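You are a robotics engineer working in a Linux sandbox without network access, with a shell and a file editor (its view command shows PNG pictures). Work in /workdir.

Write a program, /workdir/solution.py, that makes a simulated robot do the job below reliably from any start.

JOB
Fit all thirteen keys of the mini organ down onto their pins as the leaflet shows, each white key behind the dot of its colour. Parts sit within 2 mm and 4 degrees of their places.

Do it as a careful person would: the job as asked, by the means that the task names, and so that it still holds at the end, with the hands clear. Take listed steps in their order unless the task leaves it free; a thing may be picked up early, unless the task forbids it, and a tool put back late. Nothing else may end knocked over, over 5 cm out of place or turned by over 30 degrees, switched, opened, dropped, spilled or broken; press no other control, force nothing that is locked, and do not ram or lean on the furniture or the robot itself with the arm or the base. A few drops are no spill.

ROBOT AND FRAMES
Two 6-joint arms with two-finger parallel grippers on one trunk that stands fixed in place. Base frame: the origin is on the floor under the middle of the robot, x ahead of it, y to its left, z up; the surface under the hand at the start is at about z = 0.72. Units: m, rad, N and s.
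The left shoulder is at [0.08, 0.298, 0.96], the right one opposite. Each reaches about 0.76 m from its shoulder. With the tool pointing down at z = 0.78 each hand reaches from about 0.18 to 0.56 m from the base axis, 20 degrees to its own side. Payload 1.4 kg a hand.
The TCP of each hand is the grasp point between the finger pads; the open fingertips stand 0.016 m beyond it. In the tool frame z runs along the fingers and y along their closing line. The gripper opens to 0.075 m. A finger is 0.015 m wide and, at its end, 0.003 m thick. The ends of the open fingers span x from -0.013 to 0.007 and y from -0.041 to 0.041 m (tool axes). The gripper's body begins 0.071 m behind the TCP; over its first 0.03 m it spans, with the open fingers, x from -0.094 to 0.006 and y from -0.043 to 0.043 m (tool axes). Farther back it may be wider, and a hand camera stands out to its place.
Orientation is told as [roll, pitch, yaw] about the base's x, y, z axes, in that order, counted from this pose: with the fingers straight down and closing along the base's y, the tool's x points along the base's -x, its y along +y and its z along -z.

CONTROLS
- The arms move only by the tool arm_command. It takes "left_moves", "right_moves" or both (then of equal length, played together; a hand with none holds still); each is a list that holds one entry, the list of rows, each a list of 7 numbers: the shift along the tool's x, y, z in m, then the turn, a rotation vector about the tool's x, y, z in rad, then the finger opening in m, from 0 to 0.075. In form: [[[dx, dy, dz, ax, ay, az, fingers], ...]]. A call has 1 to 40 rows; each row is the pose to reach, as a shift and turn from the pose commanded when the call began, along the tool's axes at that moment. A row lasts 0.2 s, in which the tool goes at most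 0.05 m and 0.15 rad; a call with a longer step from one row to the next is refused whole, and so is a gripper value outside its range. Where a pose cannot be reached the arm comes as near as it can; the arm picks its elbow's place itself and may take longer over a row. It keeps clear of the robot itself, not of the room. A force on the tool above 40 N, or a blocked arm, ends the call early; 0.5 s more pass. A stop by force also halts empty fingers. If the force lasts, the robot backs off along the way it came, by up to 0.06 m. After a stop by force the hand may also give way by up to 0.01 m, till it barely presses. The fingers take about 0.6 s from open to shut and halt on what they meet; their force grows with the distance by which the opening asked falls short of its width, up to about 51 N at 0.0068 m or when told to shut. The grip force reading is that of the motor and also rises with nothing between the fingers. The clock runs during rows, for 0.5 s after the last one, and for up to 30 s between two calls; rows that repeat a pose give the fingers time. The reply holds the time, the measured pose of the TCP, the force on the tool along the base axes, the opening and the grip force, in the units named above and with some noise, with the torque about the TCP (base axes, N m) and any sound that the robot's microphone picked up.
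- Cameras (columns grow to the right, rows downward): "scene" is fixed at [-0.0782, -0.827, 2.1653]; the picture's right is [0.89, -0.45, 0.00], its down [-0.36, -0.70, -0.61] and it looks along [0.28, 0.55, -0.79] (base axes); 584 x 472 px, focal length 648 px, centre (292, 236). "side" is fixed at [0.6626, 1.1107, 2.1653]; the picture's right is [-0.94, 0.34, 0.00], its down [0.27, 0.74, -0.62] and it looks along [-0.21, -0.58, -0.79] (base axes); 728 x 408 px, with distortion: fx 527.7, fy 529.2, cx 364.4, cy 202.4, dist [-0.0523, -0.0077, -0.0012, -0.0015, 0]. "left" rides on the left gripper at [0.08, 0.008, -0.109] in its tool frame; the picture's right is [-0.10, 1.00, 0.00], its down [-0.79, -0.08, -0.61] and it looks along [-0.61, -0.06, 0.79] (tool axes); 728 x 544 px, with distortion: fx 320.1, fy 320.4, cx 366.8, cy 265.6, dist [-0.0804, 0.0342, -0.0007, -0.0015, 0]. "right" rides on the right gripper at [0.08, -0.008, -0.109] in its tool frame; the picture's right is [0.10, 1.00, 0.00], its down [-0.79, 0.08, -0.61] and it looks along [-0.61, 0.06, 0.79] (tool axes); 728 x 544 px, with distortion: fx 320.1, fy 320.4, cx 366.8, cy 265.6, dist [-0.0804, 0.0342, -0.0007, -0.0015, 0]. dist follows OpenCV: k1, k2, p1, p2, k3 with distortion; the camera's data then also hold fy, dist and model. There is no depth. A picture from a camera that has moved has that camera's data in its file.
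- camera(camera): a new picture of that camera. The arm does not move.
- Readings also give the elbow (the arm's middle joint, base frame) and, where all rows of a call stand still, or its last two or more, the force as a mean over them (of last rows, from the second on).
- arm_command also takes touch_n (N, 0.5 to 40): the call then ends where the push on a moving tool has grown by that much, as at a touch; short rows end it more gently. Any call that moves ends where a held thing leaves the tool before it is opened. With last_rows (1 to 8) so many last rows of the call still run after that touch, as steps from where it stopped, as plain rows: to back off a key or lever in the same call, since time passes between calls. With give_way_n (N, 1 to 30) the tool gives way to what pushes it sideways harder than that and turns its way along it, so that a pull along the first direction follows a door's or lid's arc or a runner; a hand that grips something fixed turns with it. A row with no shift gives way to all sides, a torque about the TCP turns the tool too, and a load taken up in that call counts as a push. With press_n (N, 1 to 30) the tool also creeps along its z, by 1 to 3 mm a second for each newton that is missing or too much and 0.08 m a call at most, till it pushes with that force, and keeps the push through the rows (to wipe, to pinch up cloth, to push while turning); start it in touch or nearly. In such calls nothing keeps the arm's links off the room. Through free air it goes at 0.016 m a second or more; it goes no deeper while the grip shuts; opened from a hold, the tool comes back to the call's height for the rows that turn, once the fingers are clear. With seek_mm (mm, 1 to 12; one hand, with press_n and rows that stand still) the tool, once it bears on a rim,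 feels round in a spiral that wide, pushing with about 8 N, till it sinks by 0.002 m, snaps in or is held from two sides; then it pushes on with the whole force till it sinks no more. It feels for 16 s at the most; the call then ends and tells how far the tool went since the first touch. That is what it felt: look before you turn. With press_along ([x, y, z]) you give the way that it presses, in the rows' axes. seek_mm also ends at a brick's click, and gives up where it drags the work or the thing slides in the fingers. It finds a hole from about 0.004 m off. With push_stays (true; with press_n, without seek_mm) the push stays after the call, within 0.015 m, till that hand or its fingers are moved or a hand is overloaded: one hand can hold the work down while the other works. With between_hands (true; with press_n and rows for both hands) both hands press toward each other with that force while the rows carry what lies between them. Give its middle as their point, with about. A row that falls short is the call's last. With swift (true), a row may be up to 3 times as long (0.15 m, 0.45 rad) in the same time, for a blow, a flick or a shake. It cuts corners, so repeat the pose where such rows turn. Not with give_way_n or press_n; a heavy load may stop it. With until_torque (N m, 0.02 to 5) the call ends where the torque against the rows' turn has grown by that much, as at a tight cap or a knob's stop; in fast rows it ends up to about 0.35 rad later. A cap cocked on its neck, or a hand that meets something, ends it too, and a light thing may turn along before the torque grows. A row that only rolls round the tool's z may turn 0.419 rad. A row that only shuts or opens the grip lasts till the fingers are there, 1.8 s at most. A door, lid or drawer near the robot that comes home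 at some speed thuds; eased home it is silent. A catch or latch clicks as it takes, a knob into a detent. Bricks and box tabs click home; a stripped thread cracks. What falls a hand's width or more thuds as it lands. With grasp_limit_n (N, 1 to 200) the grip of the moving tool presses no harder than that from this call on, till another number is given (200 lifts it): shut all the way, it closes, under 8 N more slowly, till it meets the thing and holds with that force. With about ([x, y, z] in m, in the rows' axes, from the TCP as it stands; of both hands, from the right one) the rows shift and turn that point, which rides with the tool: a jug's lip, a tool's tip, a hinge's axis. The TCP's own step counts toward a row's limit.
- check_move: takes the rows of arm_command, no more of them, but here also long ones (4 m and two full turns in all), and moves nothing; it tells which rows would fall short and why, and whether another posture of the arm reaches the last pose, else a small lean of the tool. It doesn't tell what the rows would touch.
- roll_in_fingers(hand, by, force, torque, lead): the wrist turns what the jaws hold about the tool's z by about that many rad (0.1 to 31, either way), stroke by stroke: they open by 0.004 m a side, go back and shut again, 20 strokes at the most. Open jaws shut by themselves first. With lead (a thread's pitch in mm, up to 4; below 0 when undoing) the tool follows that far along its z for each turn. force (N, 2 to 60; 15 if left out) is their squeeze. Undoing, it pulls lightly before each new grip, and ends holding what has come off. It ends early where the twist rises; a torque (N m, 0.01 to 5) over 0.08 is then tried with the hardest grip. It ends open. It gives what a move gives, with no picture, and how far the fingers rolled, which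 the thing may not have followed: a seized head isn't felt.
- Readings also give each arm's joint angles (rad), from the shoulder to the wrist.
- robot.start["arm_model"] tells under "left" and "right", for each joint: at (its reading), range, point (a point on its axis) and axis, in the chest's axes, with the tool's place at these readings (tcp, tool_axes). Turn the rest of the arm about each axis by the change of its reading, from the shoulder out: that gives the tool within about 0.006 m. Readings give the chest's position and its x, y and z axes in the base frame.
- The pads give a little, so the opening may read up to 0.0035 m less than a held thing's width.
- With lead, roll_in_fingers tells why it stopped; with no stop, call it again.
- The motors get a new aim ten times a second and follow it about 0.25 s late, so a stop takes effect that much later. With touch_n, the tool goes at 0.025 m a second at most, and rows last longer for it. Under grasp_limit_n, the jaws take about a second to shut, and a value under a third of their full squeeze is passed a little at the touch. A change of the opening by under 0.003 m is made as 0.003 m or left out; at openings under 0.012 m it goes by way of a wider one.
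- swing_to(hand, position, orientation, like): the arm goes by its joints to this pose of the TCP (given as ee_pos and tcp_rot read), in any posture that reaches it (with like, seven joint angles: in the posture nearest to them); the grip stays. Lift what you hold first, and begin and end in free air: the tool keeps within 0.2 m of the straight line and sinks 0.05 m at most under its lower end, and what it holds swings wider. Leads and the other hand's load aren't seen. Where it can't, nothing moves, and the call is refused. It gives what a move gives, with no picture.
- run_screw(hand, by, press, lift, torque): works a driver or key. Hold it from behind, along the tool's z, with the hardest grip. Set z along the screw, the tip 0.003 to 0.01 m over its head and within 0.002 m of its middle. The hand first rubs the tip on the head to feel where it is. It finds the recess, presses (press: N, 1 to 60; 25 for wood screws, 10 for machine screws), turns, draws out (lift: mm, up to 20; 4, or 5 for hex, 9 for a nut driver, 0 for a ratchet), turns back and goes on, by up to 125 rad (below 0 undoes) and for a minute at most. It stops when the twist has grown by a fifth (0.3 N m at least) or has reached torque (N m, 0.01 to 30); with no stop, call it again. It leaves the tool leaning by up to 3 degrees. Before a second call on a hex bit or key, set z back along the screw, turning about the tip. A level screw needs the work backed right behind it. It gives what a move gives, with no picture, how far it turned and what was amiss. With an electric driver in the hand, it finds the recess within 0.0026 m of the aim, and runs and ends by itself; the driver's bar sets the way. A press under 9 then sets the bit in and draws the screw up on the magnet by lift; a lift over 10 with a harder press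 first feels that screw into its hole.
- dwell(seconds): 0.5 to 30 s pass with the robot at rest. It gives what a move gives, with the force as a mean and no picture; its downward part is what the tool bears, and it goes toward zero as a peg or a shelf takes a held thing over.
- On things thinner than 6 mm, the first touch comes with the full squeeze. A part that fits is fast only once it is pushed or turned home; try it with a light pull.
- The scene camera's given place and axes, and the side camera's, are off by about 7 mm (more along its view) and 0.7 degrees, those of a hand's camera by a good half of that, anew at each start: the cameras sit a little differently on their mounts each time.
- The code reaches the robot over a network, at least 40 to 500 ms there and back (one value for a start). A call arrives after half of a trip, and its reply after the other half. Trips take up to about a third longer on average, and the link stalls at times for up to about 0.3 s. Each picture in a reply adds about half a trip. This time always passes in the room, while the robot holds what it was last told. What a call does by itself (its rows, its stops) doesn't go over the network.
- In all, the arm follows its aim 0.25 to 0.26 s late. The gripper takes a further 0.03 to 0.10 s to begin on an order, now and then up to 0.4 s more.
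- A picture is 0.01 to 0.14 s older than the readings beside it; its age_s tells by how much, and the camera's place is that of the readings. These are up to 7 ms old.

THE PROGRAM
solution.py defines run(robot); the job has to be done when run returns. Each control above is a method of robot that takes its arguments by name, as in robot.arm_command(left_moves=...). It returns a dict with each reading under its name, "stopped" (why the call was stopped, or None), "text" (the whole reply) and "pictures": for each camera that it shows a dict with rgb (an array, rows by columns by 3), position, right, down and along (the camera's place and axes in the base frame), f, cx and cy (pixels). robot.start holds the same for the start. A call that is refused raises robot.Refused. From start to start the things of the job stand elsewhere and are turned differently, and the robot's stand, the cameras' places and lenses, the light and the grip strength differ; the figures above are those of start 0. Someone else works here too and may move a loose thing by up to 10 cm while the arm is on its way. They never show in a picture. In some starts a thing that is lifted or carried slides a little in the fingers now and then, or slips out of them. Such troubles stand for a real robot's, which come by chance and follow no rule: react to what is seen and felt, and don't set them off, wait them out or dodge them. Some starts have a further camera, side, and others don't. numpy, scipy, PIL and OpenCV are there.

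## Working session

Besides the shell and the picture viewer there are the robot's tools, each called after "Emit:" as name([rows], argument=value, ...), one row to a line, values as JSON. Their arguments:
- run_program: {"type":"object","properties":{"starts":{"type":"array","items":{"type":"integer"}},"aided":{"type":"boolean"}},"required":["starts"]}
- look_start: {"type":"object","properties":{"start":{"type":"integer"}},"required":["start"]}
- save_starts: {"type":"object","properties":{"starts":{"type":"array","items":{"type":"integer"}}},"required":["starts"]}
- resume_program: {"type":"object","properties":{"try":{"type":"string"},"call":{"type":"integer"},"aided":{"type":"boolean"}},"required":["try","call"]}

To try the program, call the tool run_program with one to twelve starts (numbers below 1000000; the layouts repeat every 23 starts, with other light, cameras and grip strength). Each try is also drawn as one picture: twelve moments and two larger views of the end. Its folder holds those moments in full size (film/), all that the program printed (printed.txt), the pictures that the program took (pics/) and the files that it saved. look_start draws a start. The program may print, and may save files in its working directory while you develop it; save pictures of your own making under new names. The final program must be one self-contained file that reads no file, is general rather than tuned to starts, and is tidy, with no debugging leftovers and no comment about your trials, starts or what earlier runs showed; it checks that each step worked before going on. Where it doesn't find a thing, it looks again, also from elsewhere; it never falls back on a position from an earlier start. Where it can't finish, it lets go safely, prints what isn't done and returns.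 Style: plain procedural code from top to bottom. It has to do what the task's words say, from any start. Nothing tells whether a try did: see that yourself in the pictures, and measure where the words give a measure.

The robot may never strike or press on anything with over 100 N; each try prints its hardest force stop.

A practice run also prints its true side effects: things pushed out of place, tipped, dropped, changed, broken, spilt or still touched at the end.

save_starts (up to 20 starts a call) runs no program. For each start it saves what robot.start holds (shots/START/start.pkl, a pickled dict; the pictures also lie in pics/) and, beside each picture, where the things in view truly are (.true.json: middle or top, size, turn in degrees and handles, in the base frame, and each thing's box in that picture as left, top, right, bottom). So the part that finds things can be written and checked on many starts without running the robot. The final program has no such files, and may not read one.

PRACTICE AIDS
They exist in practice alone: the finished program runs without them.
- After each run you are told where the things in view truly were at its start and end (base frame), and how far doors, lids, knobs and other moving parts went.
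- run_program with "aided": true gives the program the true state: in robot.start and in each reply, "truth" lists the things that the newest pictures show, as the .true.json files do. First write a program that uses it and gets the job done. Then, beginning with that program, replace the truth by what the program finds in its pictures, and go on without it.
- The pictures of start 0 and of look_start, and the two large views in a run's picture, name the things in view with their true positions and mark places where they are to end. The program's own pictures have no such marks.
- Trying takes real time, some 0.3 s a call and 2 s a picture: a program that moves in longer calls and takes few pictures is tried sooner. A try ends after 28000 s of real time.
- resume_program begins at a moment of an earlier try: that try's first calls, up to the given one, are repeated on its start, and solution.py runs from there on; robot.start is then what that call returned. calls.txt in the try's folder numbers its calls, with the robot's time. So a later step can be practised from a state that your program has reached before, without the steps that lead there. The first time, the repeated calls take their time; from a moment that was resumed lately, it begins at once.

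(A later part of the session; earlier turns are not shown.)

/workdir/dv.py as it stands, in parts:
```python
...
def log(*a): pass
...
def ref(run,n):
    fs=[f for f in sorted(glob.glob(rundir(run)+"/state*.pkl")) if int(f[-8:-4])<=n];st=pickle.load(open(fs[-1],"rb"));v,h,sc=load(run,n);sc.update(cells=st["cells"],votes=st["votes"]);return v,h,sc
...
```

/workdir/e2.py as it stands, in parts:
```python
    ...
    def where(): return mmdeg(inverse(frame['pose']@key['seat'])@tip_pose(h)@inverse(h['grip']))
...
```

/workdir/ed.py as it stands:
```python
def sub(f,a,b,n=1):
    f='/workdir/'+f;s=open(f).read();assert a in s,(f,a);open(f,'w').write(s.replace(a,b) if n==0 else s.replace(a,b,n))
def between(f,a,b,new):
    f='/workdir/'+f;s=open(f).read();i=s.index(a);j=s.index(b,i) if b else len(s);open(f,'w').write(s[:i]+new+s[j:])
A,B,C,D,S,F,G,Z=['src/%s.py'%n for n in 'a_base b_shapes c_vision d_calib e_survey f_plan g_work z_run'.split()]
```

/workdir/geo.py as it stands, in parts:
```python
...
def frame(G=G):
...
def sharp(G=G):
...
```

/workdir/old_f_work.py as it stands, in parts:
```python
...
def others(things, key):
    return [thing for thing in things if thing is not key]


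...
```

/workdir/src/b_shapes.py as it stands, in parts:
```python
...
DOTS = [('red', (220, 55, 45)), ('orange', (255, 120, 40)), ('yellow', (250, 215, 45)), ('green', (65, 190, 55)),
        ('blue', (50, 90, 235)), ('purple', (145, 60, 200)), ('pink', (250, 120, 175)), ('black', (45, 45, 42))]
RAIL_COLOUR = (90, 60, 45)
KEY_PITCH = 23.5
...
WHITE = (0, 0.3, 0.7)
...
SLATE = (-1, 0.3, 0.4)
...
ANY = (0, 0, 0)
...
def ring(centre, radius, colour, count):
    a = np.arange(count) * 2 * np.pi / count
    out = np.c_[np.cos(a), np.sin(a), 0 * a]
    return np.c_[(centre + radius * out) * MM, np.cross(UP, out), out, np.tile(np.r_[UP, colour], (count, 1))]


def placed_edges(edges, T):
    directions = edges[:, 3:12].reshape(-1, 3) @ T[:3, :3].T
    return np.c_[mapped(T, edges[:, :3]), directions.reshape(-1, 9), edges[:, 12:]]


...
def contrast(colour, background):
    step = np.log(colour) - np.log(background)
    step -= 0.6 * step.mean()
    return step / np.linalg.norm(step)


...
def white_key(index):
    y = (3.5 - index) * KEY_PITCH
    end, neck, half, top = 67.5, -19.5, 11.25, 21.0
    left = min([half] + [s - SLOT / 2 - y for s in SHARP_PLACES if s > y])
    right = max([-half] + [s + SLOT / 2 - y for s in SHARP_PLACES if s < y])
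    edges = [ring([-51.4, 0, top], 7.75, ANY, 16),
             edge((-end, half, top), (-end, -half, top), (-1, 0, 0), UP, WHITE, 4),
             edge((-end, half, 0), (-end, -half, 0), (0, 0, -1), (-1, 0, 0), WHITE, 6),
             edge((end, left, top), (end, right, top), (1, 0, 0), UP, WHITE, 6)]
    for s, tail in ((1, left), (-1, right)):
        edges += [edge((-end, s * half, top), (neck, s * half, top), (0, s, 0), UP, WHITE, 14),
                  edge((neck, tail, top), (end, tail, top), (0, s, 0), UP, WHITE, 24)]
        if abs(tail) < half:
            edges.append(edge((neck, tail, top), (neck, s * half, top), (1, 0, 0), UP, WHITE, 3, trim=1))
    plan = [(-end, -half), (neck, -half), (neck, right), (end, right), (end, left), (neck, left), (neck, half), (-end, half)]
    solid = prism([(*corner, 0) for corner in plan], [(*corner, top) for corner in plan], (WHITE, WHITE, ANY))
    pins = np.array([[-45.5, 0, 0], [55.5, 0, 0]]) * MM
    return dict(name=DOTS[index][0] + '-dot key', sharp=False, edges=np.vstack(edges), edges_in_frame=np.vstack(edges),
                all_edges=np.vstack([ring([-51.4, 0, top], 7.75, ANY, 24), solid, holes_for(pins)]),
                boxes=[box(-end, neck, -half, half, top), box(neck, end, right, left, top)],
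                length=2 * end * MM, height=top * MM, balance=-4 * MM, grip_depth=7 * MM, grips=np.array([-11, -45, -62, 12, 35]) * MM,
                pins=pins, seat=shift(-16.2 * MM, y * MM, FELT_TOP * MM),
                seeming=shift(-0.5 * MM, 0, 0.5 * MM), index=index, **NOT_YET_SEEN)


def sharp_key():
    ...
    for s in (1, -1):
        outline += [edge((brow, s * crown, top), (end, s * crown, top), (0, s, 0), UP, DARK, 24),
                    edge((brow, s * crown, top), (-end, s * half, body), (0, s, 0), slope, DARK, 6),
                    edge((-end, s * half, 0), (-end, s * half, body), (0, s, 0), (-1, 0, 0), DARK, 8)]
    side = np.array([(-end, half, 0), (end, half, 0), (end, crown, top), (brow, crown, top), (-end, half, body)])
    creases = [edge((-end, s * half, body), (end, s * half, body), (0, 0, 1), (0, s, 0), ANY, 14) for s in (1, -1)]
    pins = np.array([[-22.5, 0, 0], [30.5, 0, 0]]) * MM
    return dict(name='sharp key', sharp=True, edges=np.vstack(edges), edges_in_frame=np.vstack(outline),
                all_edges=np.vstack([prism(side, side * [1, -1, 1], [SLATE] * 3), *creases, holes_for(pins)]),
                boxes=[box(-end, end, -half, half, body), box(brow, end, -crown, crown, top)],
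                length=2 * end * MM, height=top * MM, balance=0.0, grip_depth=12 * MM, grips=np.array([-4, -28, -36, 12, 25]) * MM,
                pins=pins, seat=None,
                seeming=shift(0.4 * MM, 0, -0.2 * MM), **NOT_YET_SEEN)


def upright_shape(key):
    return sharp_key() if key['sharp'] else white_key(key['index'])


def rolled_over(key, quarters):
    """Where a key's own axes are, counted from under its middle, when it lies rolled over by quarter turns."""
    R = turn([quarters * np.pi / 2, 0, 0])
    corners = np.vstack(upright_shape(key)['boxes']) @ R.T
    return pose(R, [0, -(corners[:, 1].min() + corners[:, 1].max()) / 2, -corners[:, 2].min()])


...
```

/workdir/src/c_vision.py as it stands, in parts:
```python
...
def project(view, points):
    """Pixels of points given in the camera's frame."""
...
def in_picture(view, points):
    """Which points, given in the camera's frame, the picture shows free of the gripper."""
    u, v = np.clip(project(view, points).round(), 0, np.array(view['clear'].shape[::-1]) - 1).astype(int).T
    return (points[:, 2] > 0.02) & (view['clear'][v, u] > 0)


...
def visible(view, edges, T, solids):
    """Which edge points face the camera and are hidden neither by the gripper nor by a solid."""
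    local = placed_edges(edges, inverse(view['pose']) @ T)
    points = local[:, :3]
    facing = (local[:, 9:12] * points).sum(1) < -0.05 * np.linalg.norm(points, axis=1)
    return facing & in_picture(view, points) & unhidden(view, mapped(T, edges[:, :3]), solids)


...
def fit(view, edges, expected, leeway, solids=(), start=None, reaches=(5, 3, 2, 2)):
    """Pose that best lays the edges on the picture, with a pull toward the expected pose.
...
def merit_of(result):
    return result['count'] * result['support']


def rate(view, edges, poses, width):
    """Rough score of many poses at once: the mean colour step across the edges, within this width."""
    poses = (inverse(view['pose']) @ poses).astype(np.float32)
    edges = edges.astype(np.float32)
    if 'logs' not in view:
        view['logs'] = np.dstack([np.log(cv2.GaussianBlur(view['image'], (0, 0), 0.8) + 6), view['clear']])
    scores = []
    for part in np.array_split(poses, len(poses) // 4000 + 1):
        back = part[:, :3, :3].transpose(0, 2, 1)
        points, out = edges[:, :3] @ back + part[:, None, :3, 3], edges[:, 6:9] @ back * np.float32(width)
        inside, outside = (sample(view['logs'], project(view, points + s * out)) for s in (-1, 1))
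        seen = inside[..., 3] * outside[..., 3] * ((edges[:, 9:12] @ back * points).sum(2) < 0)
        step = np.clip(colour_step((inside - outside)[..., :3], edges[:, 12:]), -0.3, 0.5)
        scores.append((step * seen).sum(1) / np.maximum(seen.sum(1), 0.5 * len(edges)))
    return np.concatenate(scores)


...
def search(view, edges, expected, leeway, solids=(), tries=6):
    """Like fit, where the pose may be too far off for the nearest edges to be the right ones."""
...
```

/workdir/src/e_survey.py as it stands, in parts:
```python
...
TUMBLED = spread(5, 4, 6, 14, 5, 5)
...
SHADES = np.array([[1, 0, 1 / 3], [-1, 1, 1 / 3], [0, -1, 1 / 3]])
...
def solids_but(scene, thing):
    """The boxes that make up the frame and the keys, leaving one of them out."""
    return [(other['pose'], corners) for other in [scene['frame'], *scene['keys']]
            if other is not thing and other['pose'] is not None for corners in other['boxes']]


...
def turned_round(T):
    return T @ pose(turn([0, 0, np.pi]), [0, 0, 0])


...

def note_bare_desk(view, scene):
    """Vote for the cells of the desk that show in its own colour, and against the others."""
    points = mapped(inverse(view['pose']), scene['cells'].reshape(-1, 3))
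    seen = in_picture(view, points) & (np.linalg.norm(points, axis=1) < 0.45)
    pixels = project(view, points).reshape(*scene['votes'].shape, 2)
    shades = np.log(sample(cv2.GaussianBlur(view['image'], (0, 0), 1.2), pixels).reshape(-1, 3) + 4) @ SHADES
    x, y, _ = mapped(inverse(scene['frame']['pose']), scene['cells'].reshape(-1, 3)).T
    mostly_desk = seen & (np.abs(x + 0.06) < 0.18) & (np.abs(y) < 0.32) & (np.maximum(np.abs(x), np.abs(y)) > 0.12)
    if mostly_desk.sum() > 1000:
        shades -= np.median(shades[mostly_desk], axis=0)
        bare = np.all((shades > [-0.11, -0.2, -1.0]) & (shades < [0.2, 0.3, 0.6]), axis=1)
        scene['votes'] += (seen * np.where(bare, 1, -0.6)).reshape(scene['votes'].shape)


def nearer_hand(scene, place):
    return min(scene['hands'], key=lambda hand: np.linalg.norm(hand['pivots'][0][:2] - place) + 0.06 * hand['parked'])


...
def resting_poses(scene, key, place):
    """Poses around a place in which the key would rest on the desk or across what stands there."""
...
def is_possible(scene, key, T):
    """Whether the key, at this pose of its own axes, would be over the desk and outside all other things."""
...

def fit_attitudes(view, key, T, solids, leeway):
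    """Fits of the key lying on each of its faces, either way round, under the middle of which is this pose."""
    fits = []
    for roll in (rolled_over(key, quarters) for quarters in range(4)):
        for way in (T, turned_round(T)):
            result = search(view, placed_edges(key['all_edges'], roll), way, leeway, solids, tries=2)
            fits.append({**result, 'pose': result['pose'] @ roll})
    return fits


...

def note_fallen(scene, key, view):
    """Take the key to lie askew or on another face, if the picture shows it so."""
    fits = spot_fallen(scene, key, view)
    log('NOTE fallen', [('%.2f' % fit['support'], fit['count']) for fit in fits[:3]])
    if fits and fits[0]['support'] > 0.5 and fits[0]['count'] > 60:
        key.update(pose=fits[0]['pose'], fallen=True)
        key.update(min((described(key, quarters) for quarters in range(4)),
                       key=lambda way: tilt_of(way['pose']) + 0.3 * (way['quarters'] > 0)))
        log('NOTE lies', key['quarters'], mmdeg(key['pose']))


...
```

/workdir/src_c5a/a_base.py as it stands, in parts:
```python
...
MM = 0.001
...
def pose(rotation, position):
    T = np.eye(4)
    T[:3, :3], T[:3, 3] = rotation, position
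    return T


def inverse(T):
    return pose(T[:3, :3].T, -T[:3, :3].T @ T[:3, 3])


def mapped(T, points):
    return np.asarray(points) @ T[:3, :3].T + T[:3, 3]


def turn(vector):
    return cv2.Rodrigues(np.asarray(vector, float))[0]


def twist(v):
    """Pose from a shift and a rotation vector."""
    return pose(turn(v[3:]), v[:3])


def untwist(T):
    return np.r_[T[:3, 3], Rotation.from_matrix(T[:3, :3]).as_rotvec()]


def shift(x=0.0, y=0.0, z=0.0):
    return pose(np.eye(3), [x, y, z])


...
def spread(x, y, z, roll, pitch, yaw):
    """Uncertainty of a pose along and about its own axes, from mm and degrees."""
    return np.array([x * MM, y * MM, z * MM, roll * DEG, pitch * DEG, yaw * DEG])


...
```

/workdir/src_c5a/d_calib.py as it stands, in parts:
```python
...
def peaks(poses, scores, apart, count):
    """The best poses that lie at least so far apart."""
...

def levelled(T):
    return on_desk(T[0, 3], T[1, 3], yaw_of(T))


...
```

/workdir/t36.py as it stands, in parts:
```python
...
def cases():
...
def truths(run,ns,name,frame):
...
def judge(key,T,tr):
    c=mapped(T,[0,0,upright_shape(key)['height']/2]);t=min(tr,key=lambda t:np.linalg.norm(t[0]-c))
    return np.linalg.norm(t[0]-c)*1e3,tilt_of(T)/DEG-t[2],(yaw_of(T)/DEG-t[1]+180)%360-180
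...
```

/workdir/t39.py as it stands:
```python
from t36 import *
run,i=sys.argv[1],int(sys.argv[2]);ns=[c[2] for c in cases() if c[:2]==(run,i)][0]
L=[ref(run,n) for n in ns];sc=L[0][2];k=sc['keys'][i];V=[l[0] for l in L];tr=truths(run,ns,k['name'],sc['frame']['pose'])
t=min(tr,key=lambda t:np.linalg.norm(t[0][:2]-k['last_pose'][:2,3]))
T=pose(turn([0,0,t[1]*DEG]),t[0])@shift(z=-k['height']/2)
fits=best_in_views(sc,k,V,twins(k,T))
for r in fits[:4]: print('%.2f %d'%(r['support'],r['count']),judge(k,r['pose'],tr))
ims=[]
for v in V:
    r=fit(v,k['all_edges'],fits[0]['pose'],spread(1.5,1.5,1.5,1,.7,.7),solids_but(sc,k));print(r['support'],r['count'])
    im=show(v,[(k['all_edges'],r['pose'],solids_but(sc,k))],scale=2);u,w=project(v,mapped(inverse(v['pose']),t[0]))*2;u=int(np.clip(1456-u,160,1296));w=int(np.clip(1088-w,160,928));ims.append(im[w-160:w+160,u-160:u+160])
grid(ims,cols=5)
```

```bash
cd /workdir && python3 t39.py 30/22 5
```

```text
0.25 200 (np.float64(3.534953242675686), np.float64(79.91316499421285), np.float64(-179.45607219848074))
0.30 167 (np.float64(2.394878560050433), np.float64(-83.45801544123839), np.float64(-178.67773923986977))
0.24 157 (np.float64(1.7560115489244112), np.float64(4.872417194095249), np.float64(-178.53104892825132))
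0.22 134 (np.float64(6.789085903041182), np.float64(4.559865121101467), np.float64(-179.98628262942384))
0.2558139534883721 55
0.2184873949579832 52
0.1569767441860465 27
0.0 0
0.3317757009345794 71
```

View /workdir/v/a.png

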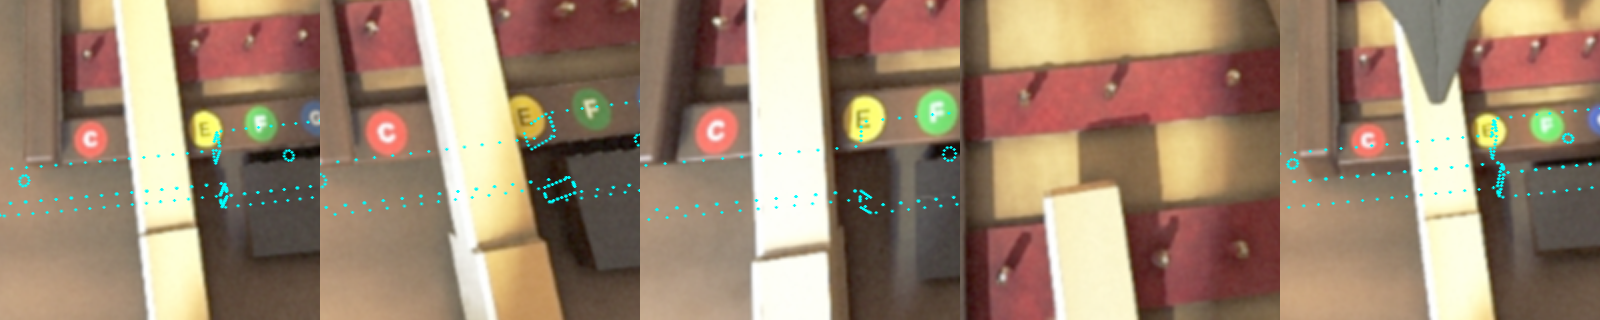

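```bash
cd /workdir && cat > e1.py <<'EOF'
from ed import *
between(S,'def note_bare_desk','def nearer_hand','''def shades_at(view, points):
    """Redness, yellowness and brightness, against the desk's, at points given in the base frame."""
    pixels = project(view, mapped(inverse(view['pose']), points)).round().astype(int)
    u, v = np.moveaxis(np.clip(pixels, 0, np.array(view['clear'].shape[::-1]) - 1), -1, 0)
    return view['shades'][v, u]


def note_bare_desk(view, scene):
    """Vote for the cells of the desk that show in its own colour, and against the others."""
    cells = scene['cells'].reshape(-1, 3)
    points = mapped(inverse(view['pose']), cells)
    seen = in_picture(view, points) & (np.linalg.norm(points, axis=1) < 0.45)
    x, y, _ = mapped(inverse(scene['frame']['pose']), cells).T
    mostly_desk = seen & (np.abs(x + 0.06) < 0.18) & (np.abs(y) < 0.32) & (np.maximum(np.abs(x), np.abs(y)) > 0.12)
    view['shades'] = np.log(cv2.GaussianBlur(view['image'], (0, 0), 1.2) + 4) @ SHADES
    if mostly_desk.sum() > 1000:
        view['shades'] -= np.median(shades_at(view, cells[mostly_desk]), axis=0)
        shades = shades_at(view, cells)
        bare = np.all((shades > [-0.11, -0.2, -1.0]) & (shades < [0.2, 0.3, 0.6]), axis=1)
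        scene['votes'] += (seen * np.where(bare, 1, -0.6)).reshape(scene['votes'].shape)
    return mostly_desk.sum() > 1000


def is_slate(view, points):
    """Where the picture has the dark grey of a sharp."""
    return np.all(shades_at(view, points) < [-0.04, -0.09, 0.2], axis=-1)


''')
between(S,'def fit_attitudes','def note_fallen','''def judged(views, key, result, solids):
    """The fit, with less support for a sharp the less of it shows dark grey."""
    if not key['sharp']:
        return result
    faces = np.c_[key['all_edges'][:, :3] - 4 * MM * key['all_edges'][:, 6:9], key['all_edges'][:, 3:]]
    slate = [is_slate(view, mapped(result['pose'], faces[visible(view, faces, result['pose'], solids), :3])) for view in views]
    return {**result, 'support': result['support'] * 2 * np.mean(np.concatenate([[0], *slate]))}


def spot_fallen(scene, key, view):
    """The likeliest poses of the key, on any of its faces, near where it was last."""
    poses, solids = resting_poses(scene, key, key['last_pose'][:2, 3]), solids_but(scene, key)
    poses = poses[in_picture(view, mapped(inverse(view['pose']), poses[:, :3, 3]))]
    if key['sharp']:
        middles = [(poses @ shift(x, 0, z))[:, :3, 3] for z in (12 * MM, 30 * MM) for x in (-25 * MM, 0, 25 * MM)]
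        poses = poses[is_slate(view, np.array(middles)).sum(0) > 2]
    rolls = [rolled_over(key, quarters) for quarters in range(4)]
    shapes = [placed_edges(key['all_edges'], roll) for roll in rolls]
    scores = [rate(view, shape[shape[:, 11] > -0.5][::len(shape) // 80], poses, 3.5 * MM) for shape in shapes[:2]]
    best = []
    for T in peaks(poses, np.max(scores, axis=0), 0.012, 14):
        fits = []
        for roll, shape in zip(rolls, shapes):
            for way in (T, turned_round(T)):
                result = search(view, shape, way, TUMBLED, solids, tries=1)
                if is_possible(scene, key, result['pose'] @ roll):
                    fits.append(judged([view], key, {**result, 'pose': result['pose'] @ roll}, solids))
        best += sorted(fits, key=merit_of)[-2:]
    return [result['pose'] for result in sorted(best, key=merit_of)[-10:]]


def fit_views(views, edges, T, solids):
    """Like fit, for several views together."""
    for leeway, reaches in ((TUMBLED / 2, (7, 4, 3)), (TUMBLED / 4, (4, 3, 2)), (spread(1.5, 1.5, 1.5, 1, 0.7, 0.7), (3, 2, 2))):
        fits = [fit(view, edges, T, leeway, solids, reaches=reaches) for view in views]
        firmness = [result['support'] ** 2 * result['firmness'] for result in fits]
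        pull = sum(weight @ untwist(inverse(T) @ result['pose']) for weight, result in zip(firmness, fits))
        T = T @ twist(np.linalg.solve(sum(firmness) + np.diag(1 / TUMBLED ** 2), pull))
    count = sum(result['count'] for result in fits)
    return dict(pose=T, count=count, support=sum(map(merit_of, fits)) / max(count, 1))


def twins(key, T):
    """The eight poses in which the key would take up much the same room."""
    middle = shift(z=upright_shape(key)['height'] / 2)
    return [T @ middle @ pose(turn([0, 0, yaw]) @ turn([roll, 0, 0]), [0, 0, 0]) @ inverse(middle)
            for yaw in (0, np.pi) for roll in np.arange(4) * np.pi / 2]


def best_in_views(scene, key, views, guesses):
    solids = solids_but(scene, key)
    fits = [judged(views, key, fit_views(views, key['all_edges'], T, solids), solids) for T in guesses]
    return sorted([result for result in fits if is_possible(scene, key, result['pose'])],
                  key=lambda result: merit_of(result) * result['support'], reverse=True)


''')
sub(C,"for part in np.array_split(poses, len(poses) // 4000 + 1):","for part in (poses[first:first + 4000] for first in range(0, len(poses), 4000)):")
sub(C,"    scores = []\n    for part","    scores = [np.zeros(0)]\n    for part")
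EOF
python3 e1.py; cat > t38.py <<'EOF'
from t36 import *
import dv
from multiprocessing import Pool
def setup(c):
    run,i,ns=c;L=[ref(run,n) for n in ns];sc=L[0][2];k=sc['keys'][i];tr=truths(run,ns,k['name'],sc['frame']['pose'])
    V=[l[0] for l in L if note_bare_desk(l[0],sc)]
    if 'any' in sys.argv and k['sharp']: k['all_edges'][:,12:]=np.where((k['all_edges'][:,12:]==SLATE).all(1)[:,None],0,k['all_edges'][:,12:])
    return sc,k,V,tr
def one(c):
    sc,k,V,tr=setup(c);t=time.time()
    per=[spot_fallen(sc,k,v) for v in V];s='%s %2d: '%c[:2]
    f=lambda r:'%.2f/%d(%.0f %.0f %.0f)'%(r['support'],r['count'],*judge(k,r['pose'],tr))
    s+=' '.join('%3.0f'%min([judge(k,T,tr)[0] for T in p]+[999]) for p in per)
    fits=best_in_views(sc,k,V,[T for p in per for T in p])
    fits=best_in_views(sc,k,V,twins(k,fits[0]['pose']))+fits;fits.sort(key=lambda r:merit_of(r)*r['support'],reverse=True)
    c0=mapped(fits[0]['pose'],[0,0,.012]);other=[r for r in fits if judge(k,r['pose'],tr)[0]>15];tw=[r for r in fits if np.linalg.norm(untwist(inverse(r['pose'])@fits[0]['pose'])[3:])>.8 and not any(r is o for o in other)]
    s+=' => '+f(fits[0])+' twin '+(f(tw[0]) if tw else '-')+' other '+(f(other[0]) if other else '-')+' %.0fs'%(time.time()-t)
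    return s,fits[0]['pose']
if __name__=='__main__':
    cv2.setNumThreads(1);out=[]
    for s,p in Pool(2).imap(one,[c for c in cases() if c[1]>=8 or 'sharp' not in sys.argv]): print(s,flush=True);out.append(p)
    pickle.dump(out,open('best%s.pkl'%''.join(sys.argv[1:]),'wb'))
EOF
export OMP_NUM_THREADS=1 OPENBLAS_NUM_THREADS=1; python3 t38.py 2>&1 | head -30;  python3 t38.py sharp any 2>&1 | head -30
```

```text
27/18  1:  79   3  81 => 0.80/413(3 -2 6) twin 0.73/374(3 82 6) other 0.50/183(88 70 103) 24s
30/22  0:   5   4   5  81   5 => 0.91/575(5 0 -0) twin 0.57/330(4 76 -0) other 0.43/340(45 179 180) 40s
30/22  8:   3   2   2  12   3 => 0.65/145(5 7 -1) twin 0.62/125(14 4 180) other 0.16/69(134 6 94) 28s
30/22  3:   2   1   2  55  38 => 0.86/591(1 1 0) twin 0.53/261(3 164 -180) other 0.61/243(21 165 -179) 36s
30/22  9:   9   3  11  58  13 => 0.42/140(6 -28 2) twin 0.45/111(6 -13 -177) other 0.35/86(16 -83 3) 25s
30/22  6:   3   2   3  62   5 => 0.73/551(3 2 -1) twin 0.48/343(2 87 0) other 0.56/316(25 1 -1) 35s
30/22 10:   4   7   4  11   5 => 0.99/243(4 1 -178) twin 0.78/198(4 5 2) other 0.61/120(17 16 179) 27s
30/22  5:  56  81  24  96  32 => 0.59/513(125 83 -77) twin - other 0.59/513(125 83 -77) 33s
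31/13  8:  12   4   3  43   3 => 0.72/190(3 2 0) twin 0.66/116(5 6 178) other 0.40/91(100 106 89) 31s
31/13  9:   2   4   5  18   3 => 0.61/185(4 2 1) twin 0.83/90(6 -11 -179) other 0.43/124(31 10 0) 31s
31/13 10:   6   0   3  10   3 => 0.71/150(3 -5 -180) twin 0.51/250(3 1 -1) other 0.65/29(35 167 -0) 31s
31/13 11:   3   4   3  11   4 => 0.92/232(5 -1 -180) twin 0.93/213(5 3 89) other 0.40/86(26 -75 -91) 31s
31/13 12:   4  10   3  22   2 => 0.47/174(5 2 -1) twin 0.44/104(7 175 1) other 0.39/87(27 11 -178) 28s
32/17  4:   2   2   3  50  55 => 0.81/626(2 1 -0) twin 0.56/412(3 178 -0) other 0.49/306(76 177 -180) 40s
32/17  5:  57   1   4  95   3 => 0.87/620(0 -1 2) twin 0.63/443(2 137 0) other 0.74/745(83 157 -164) 39s
32/17  6:  29  13  46  92  38 => 0.80/591(3 -1 3) twin 0.39/262(6 134 6) other 0.54/402(44 -26 -9) 36s
32/17  7:  71   8  25  76  32 => 0.78/460(4 -1 -2) twin 0.72/430(4 130 178) other 0.49/363(102 15 9) 36s
32/17  8:   4   4   6  81   3 => 1.15/259(5 2 -174) twin 1.00/236(6 0 6) other 0.33/131(28 10 6) 28s
32/17  9:   3   3   7  28   1 => 0.94/163(8 11 180) twin 0.87/164(6 12 0) other 0.53/37(30 83 -58) 27s
32/17 10:   9   2   2  10   6 => 0.51/121(128 7 -95) twin 0.39/186(2 1 3) other 0.51/121(128 7 -95) 29s
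30/22  8:   3   6   3  19   9 => 1.05/398(3 1 -1) twin 1.02/256(4 5 180) other 0.17/188(129 176 -180) 30s
30/22  9:  19  15  12  62  21 => 0.29/145(29 -73 172) twin 0.25/117(12 8 50) other 0.29/145(29 -73 172) 28s
30/22 10:   7   4  19   4  44 => 1.32/370(4 1 -178) twin 1.22/315(4 0 2) other 0.40/134(37 -4 -85) 29s
31/13  8:   6  39   9  46  28 => 0.59/264(17 77 0) twin 0.48/203(11 14 -180) other 0.59/264(17 77 0) 35s
31/13  9:   9  14  11  30  21 => 0.97/272(7 2 179) twin 0.82/270(9 4 0) other 0.53/213(22 170 -176) 33s
31/13 10:  11  36  21   8   2 => 1.06/536(4 0 -0) twin 0.94/391(3 0 180) other 0.38/253(43 22 -88) 33s
31/13 11:  13   4  38   5   2 => 1.55/398(5 -1 180) twin 1.39/377(4 2 89) other 0.73/240(15 -171 -179) 35s
31/13 12:   3  16   1  32   5 => 0.95/416(1 2 -1) twin 0.75/305(1 2 179) other 0.54/162(35 -61 -128) 32s
32/17  8:   5  10   8  74  77 => 1.20/300(4 3 -174) twin 1.06/273(5 9 6) other 0.48/133(19 3 6) 30s
32/17  9:   5   2   4  68   9 => 1.24/286(3 0 -0) twin 0.95/278(3 6 179) other 0.62/79(33 -6 0) 30s
32/17 10:   9   8  63  71  12 => 0.44/254(17 -21 -177) twin 0.45/196(13 31 -174) other 0.44/254(17 -21 -177) 28s
```

```bash
cd /workdir && cat > t41.py <<'EOF'
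from t38 import *
for c in cases():
    if c[:2] not in (('30/22',5),('27/18',1),('32/17',6),('32/17',7),('32/17',5)): continue
    sc,key,V,tr=setup(c);out=[]
    for view in V:
        poses=resting_poses(sc,key,key['last_pose'][:2,3]);poses=poses[in_picture(view, mapped(inverse(view['pose']), poses[:, :3, 3]))]
        shapes=[placed_edges(key['all_edges'], rolled_over(key,q)) for q in range(4)];o=[]
        scores=[rate(view, shape[shape[:, 11] > -0.5][::len(shape) // 80], poses, 3.5 * MM) for shape in shapes]
        for n in (2,4):
            P=peaks(poses,np.max(scores[:n],0),.012,150);d=[judge(key,T,tr) for T in P]
            o.append(next((j for j,x in enumerate(d) if x[0]<16 and (min(abs(x[2]),180-abs(x[2]))<14 or c[0]=='30/22' and abs(T[1,0])<.3)),-1) if c[0]!='30/22' else next((j for j,(x,T) in enumerate(zip(d,P)) if x[0]<20 and abs(T[1,0])<.25),-1))
        out.append(o)
    print(c[:2],out)
EOF
python3 t41.py | head
```

```text
('27/18', 1) [[14, 36], [0, 0], [-1, -1]]
('30/22', 5) [[-1, -1], [-1, 19], [26, 9], [-1, -1], [-1, -1]]
('32/17', 5) [[89, -1], [5, 22], [5, 10], [-1, -1], [7, 16]]
('32/17', 6) [[49, 96], [77, -1], [50, 90], [-1, -1], [28, -1]]
('32/17', 7) [[-1, -1], [3, 8], [-1, 112], [-1, -1], [19, 20]]
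```

```bash
cd /workdir && cat > t41.py <<'EOF'
from t38 import *
def peaks2(poses,scores,apart,count,arm):
    chosen,scores=[],scores.copy()
    while len(chosen)<count and scores.max(initial=0)>0:
        chosen.append(poses[scores.argmax()])
        scores[np.linalg.norm(poses[:,:3,3]-chosen[-1][:3,3],axis=1)+arm*np.abs(poses[:,:3,0]@chosen[-1][:3,1])<apart]=0
    return chosen
def f(c):
    sc,key,V,tr=setup(c);out=[]
    for view in V:
        poses=resting_poses(sc,key,key['last_pose'][:2,3]);poses=poses[in_picture(view, mapped(inverse(view['pose']), poses[:, :3, 3]))]
        shapes=[placed_edges(key['all_edges'], rolled_over(key,q)) for q in range(2)];o=[]
        for mode in range(4):
            S=[]
            for sh in shapes:
                e=sh[sh[:,11]>(-.5 if mode in(0,) else .5)].copy();dot=np.abs(np.linalg.norm(e[:,:2]-[-.0514,0],axis=1)-.00775)<1e-5
                e[~dot,12:]=WHITE if mode<2 else (.2,.35,.45)
                e[dot,12:]=contrast(DOTS[key['index']][1],(245,245,245))
                if mode==3:
                    e=e[(np.abs(e[:,3])>.9)|dot]
                S.append(rate(view,e[::len(e)//70+1],poses,3.5*MM))
            P=peaks2(poses,np.max(S,0),.018,99,.05);d=[judge(key,T,tr) for T in P]
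            o.append(next((j for j,(x,T) in enumerate(zip(d,P)) if x[0]<20 and (min(abs(x[2]),180-abs(x[2]))<14 if c[:2]!=('30/22',5) else abs(T[1,0])<.25)),-1))
        out.append(o)
    return c[:2],np.array(out).T.tolist()
if __name__=='__main__':
    for r in Pool(2).imap(f,[c for c in cases() if c[:2] in (('30/22',5),('27/18',1),('32/17',6),('32/17',7),('32/17',5),('32/17',4),('30/22',3))]): print(*r)
EOF
export OMP_NUM_THREADS=1 OPENBLAS_NUM_THREADS=1; python3 t41.py | head
```

```text
('27/18', 1) [[0, 0, 37], [1, 0, 1], [1, 0, 5], [6, 0, 6]]
('30/22', 3) [[0, 1, 5, -1, 3], [0, 0, 1, -1, 1], [0, 0, 1, -1, 1], [0, 1, 5, -1, 4]]
('30/22', 5) [[6, 0, 1, -1, 2], [1, 3, 0, -1, 0], [1, 3, 0, -1, 0], [1, 2, 1, -1, 0]]
('32/17', 4) [[0, 6, 11, 6, -1], [0, 0, 0, 0, 8], [0, 0, 0, 0, 9], [0, 0, 2, 0, 12]]
('32/17', 5) [[8, 1, 7, -1, 0], [0, 2, 0, 48, 0], [0, 2, 0, 43, 0], [8, 3, 0, 14, 0]]
('32/17', 6) [[2, 47, 0, -1, 0], [0, 10, 0, 27, 5], [0, 13, 0, 92, 3], [0, 8, 0, 12, 1]]
('32/17', 7) [[1, 1, 2, -1, 0], [0, 0, 0, -1, 0], [0, 0, 0, -1, 0], [2, 0, 2, -1, 0]]
```

```bash
cd /workdir && cat > e1.py <<'EOF'
from ed import *
sub(B,"[SLATE] * 3","[ANY] * 3")
sub(B,"ring([-51.4, 0, top], 7.75, ANY, 24), solid","ring([-51.4, 0, top], 7.75, contrast(DOTS[index][1], IVORY), 24), solid")
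sub(B,"RAIL_COLOUR = (90, 60, 45)","RAIL_COLOUR, IVORY = (90, 60, 45), (245, 245, 245)")
between(D,'def peaks','def levelled','''def peaks(poses, scores, apart, count, arm=0.0):
    """The best poses that lie at least so far apart; a difference in heading counts as it shows at the end of an arm."""
    chosen, scores = [], scores.copy()
    while len(chosen) < count and scores.max(initial=0) > 0:
        T = poses[scores.argmax()]
        scores[np.linalg.norm(poses[:, :3, 3] - T[:3, 3], axis=1) + arm * np.abs(poses[:, :3, 0] @ T[:3, 1]) < apart] = 0
        chosen.append(T)
    return chosen


''')
sub(S,"""    rolls = [rolled_over(key, quarters) for quarters in range(4)]
    shapes = [placed_edges(key['all_edges'], roll) for roll in rolls]
    scores = [rate(view, shape[shape[:, 11] > -0.5][::len(shape) // 80], poses, 3.5 * MM) for shape in shapes[:2]]
    best = []
    for T in peaks(poses, np.max(scores, axis=0), 0.012, 14):""","""    edges = key['all_edges'].copy()
    edges[~edges[:, 12:].any(1), 12:] = SLATE if key['sharp'] else WHITE
    rolls = [rolled_over(key, quarters) for quarters in range(4)]
    shapes = [placed_edges(edges, roll) for roll in rolls]
    scores = [rate(view, shape[shape[:, 11] > 0.5][::2], poses, 3.5 * MM) for shape in shapes[:2]]
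    best = []
    for T in peaks(poses, np.max(scores, axis=0), 0.018, 12, arm=0.05):""")
EOF
python3 e1.py; export OMP_NUM_THREADS=1 OPENBLAS_NUM_THREADS=1; python3 t38.py 2>&1 | head -30
```

```text
27/18  1:   6   3  65 => 0.80/412(3 -2 6) twin 0.73/374(3 82 6) other 0.46/113(150 -39 22) 27s
30/22  0:   5   6   5  68   5 => 0.91/575(5 0 -0) twin 0.57/324(5 179 180) other 0.61/347(15 0 -0) 43s
30/22  8:   3   3   3   9   3 => 1.06/400(3 1 -1) twin 0.95/340(4 2 179) other 0.46/151(37 0 179) 36s
30/22  3:   3   1   2  23   3 => 0.86/592(1 1 0) twin 0.52/255(3 164 -180) other 0.56/303(36 166 0) 40s
30/22  9:  16   3  18  57  12 => 0.83/184(2 -1 2) twin 0.78/173(11 20 -178) other 0.43/182(165 -67 -179) 31s
30/22  6:   3   2   7  16   5 => 0.76/570(3 2 -1) twin 0.46/334(2 88 0) other 0.57/321(25 2 -1) 40s
30/22 10:   4   7   4   6   4 => 1.36/371(4 0 -178) twin 1.21/322(4 0 2) other 0.70/171(16 -15 1) 32s
30/22  5:   1   3   2  80   7 => 0.72/376(3 -3 93) twin 0.69/341(4 0 93) other 0.58/510(125 83 -77) 38s
31/13  8:  15   5  55   3   3 => 1.25/410(4 0 1) twin 0.93/295(4 1 -179) other 0.61/246(19 3 -180) 36s
31/13  9:   4   4  33  16   3 => 1.11/379(1 2 -1) twin 1.01/287(3 4 -180) other 0.59/176(21 11 179) 36s
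31/13 10:   1   2   4  26   3 => 1.06/534(4 0 -0) twin 0.95/393(3 1 179) other 0.99/63(40 5 -1) 35s
31/13 11:   5   4   9   9   4 => 1.56/399(5 -1 180) twin 1.41/379(4 5 89) other 0.64/186(29 13 -91) 35s
31/13 12:   5   8  17   2   2 => 0.87/384(1 2 -1) twin 0.74/302(1 2 179) other 0.63/224(50 11 0) 33s
32/17  4:   3   2   2   2   7 => 0.81/626(2 1 -0) twin 0.54/406(2 180 1) other 0.67/182(50 1 180) 46s
32/17  5:   6   2   3  83   3 => 0.87/620(0 -1 2) twin 0.63/443(2 137 0) other 0.74/746(83 157 -164) 45s
32/17  6:   7   2   1  16   6 => 0.80/590(3 -1 3) twin 0.46/319(2 86 3) other 0.54/402(44 -26 -9) 42s
32/17  7:   2   5   3  16   4 => 0.79/470(4 -1 -2) twin 0.73/436(4 130 178) other 0.62/285(18 -1 -2) 40s
32/17  8:   5   5   8  83   5 => 1.26/326(4 1 -174) twin 1.22/254(7 -13 6) other 0.35/70(43 -85 -85) 32s
32/17  9:   3   3   7  16   5 => 1.23/285(3 0 -0) twin 1.12/185(6 -1 -180) other 0.52/130(23 -80 180) 32s
32/17 10:   2   5   4  11   6 => 0.87/359(2 -0 3) twin 0.76/267(3 1 -177) other 0.73/194(78 15 -104) 30s
```

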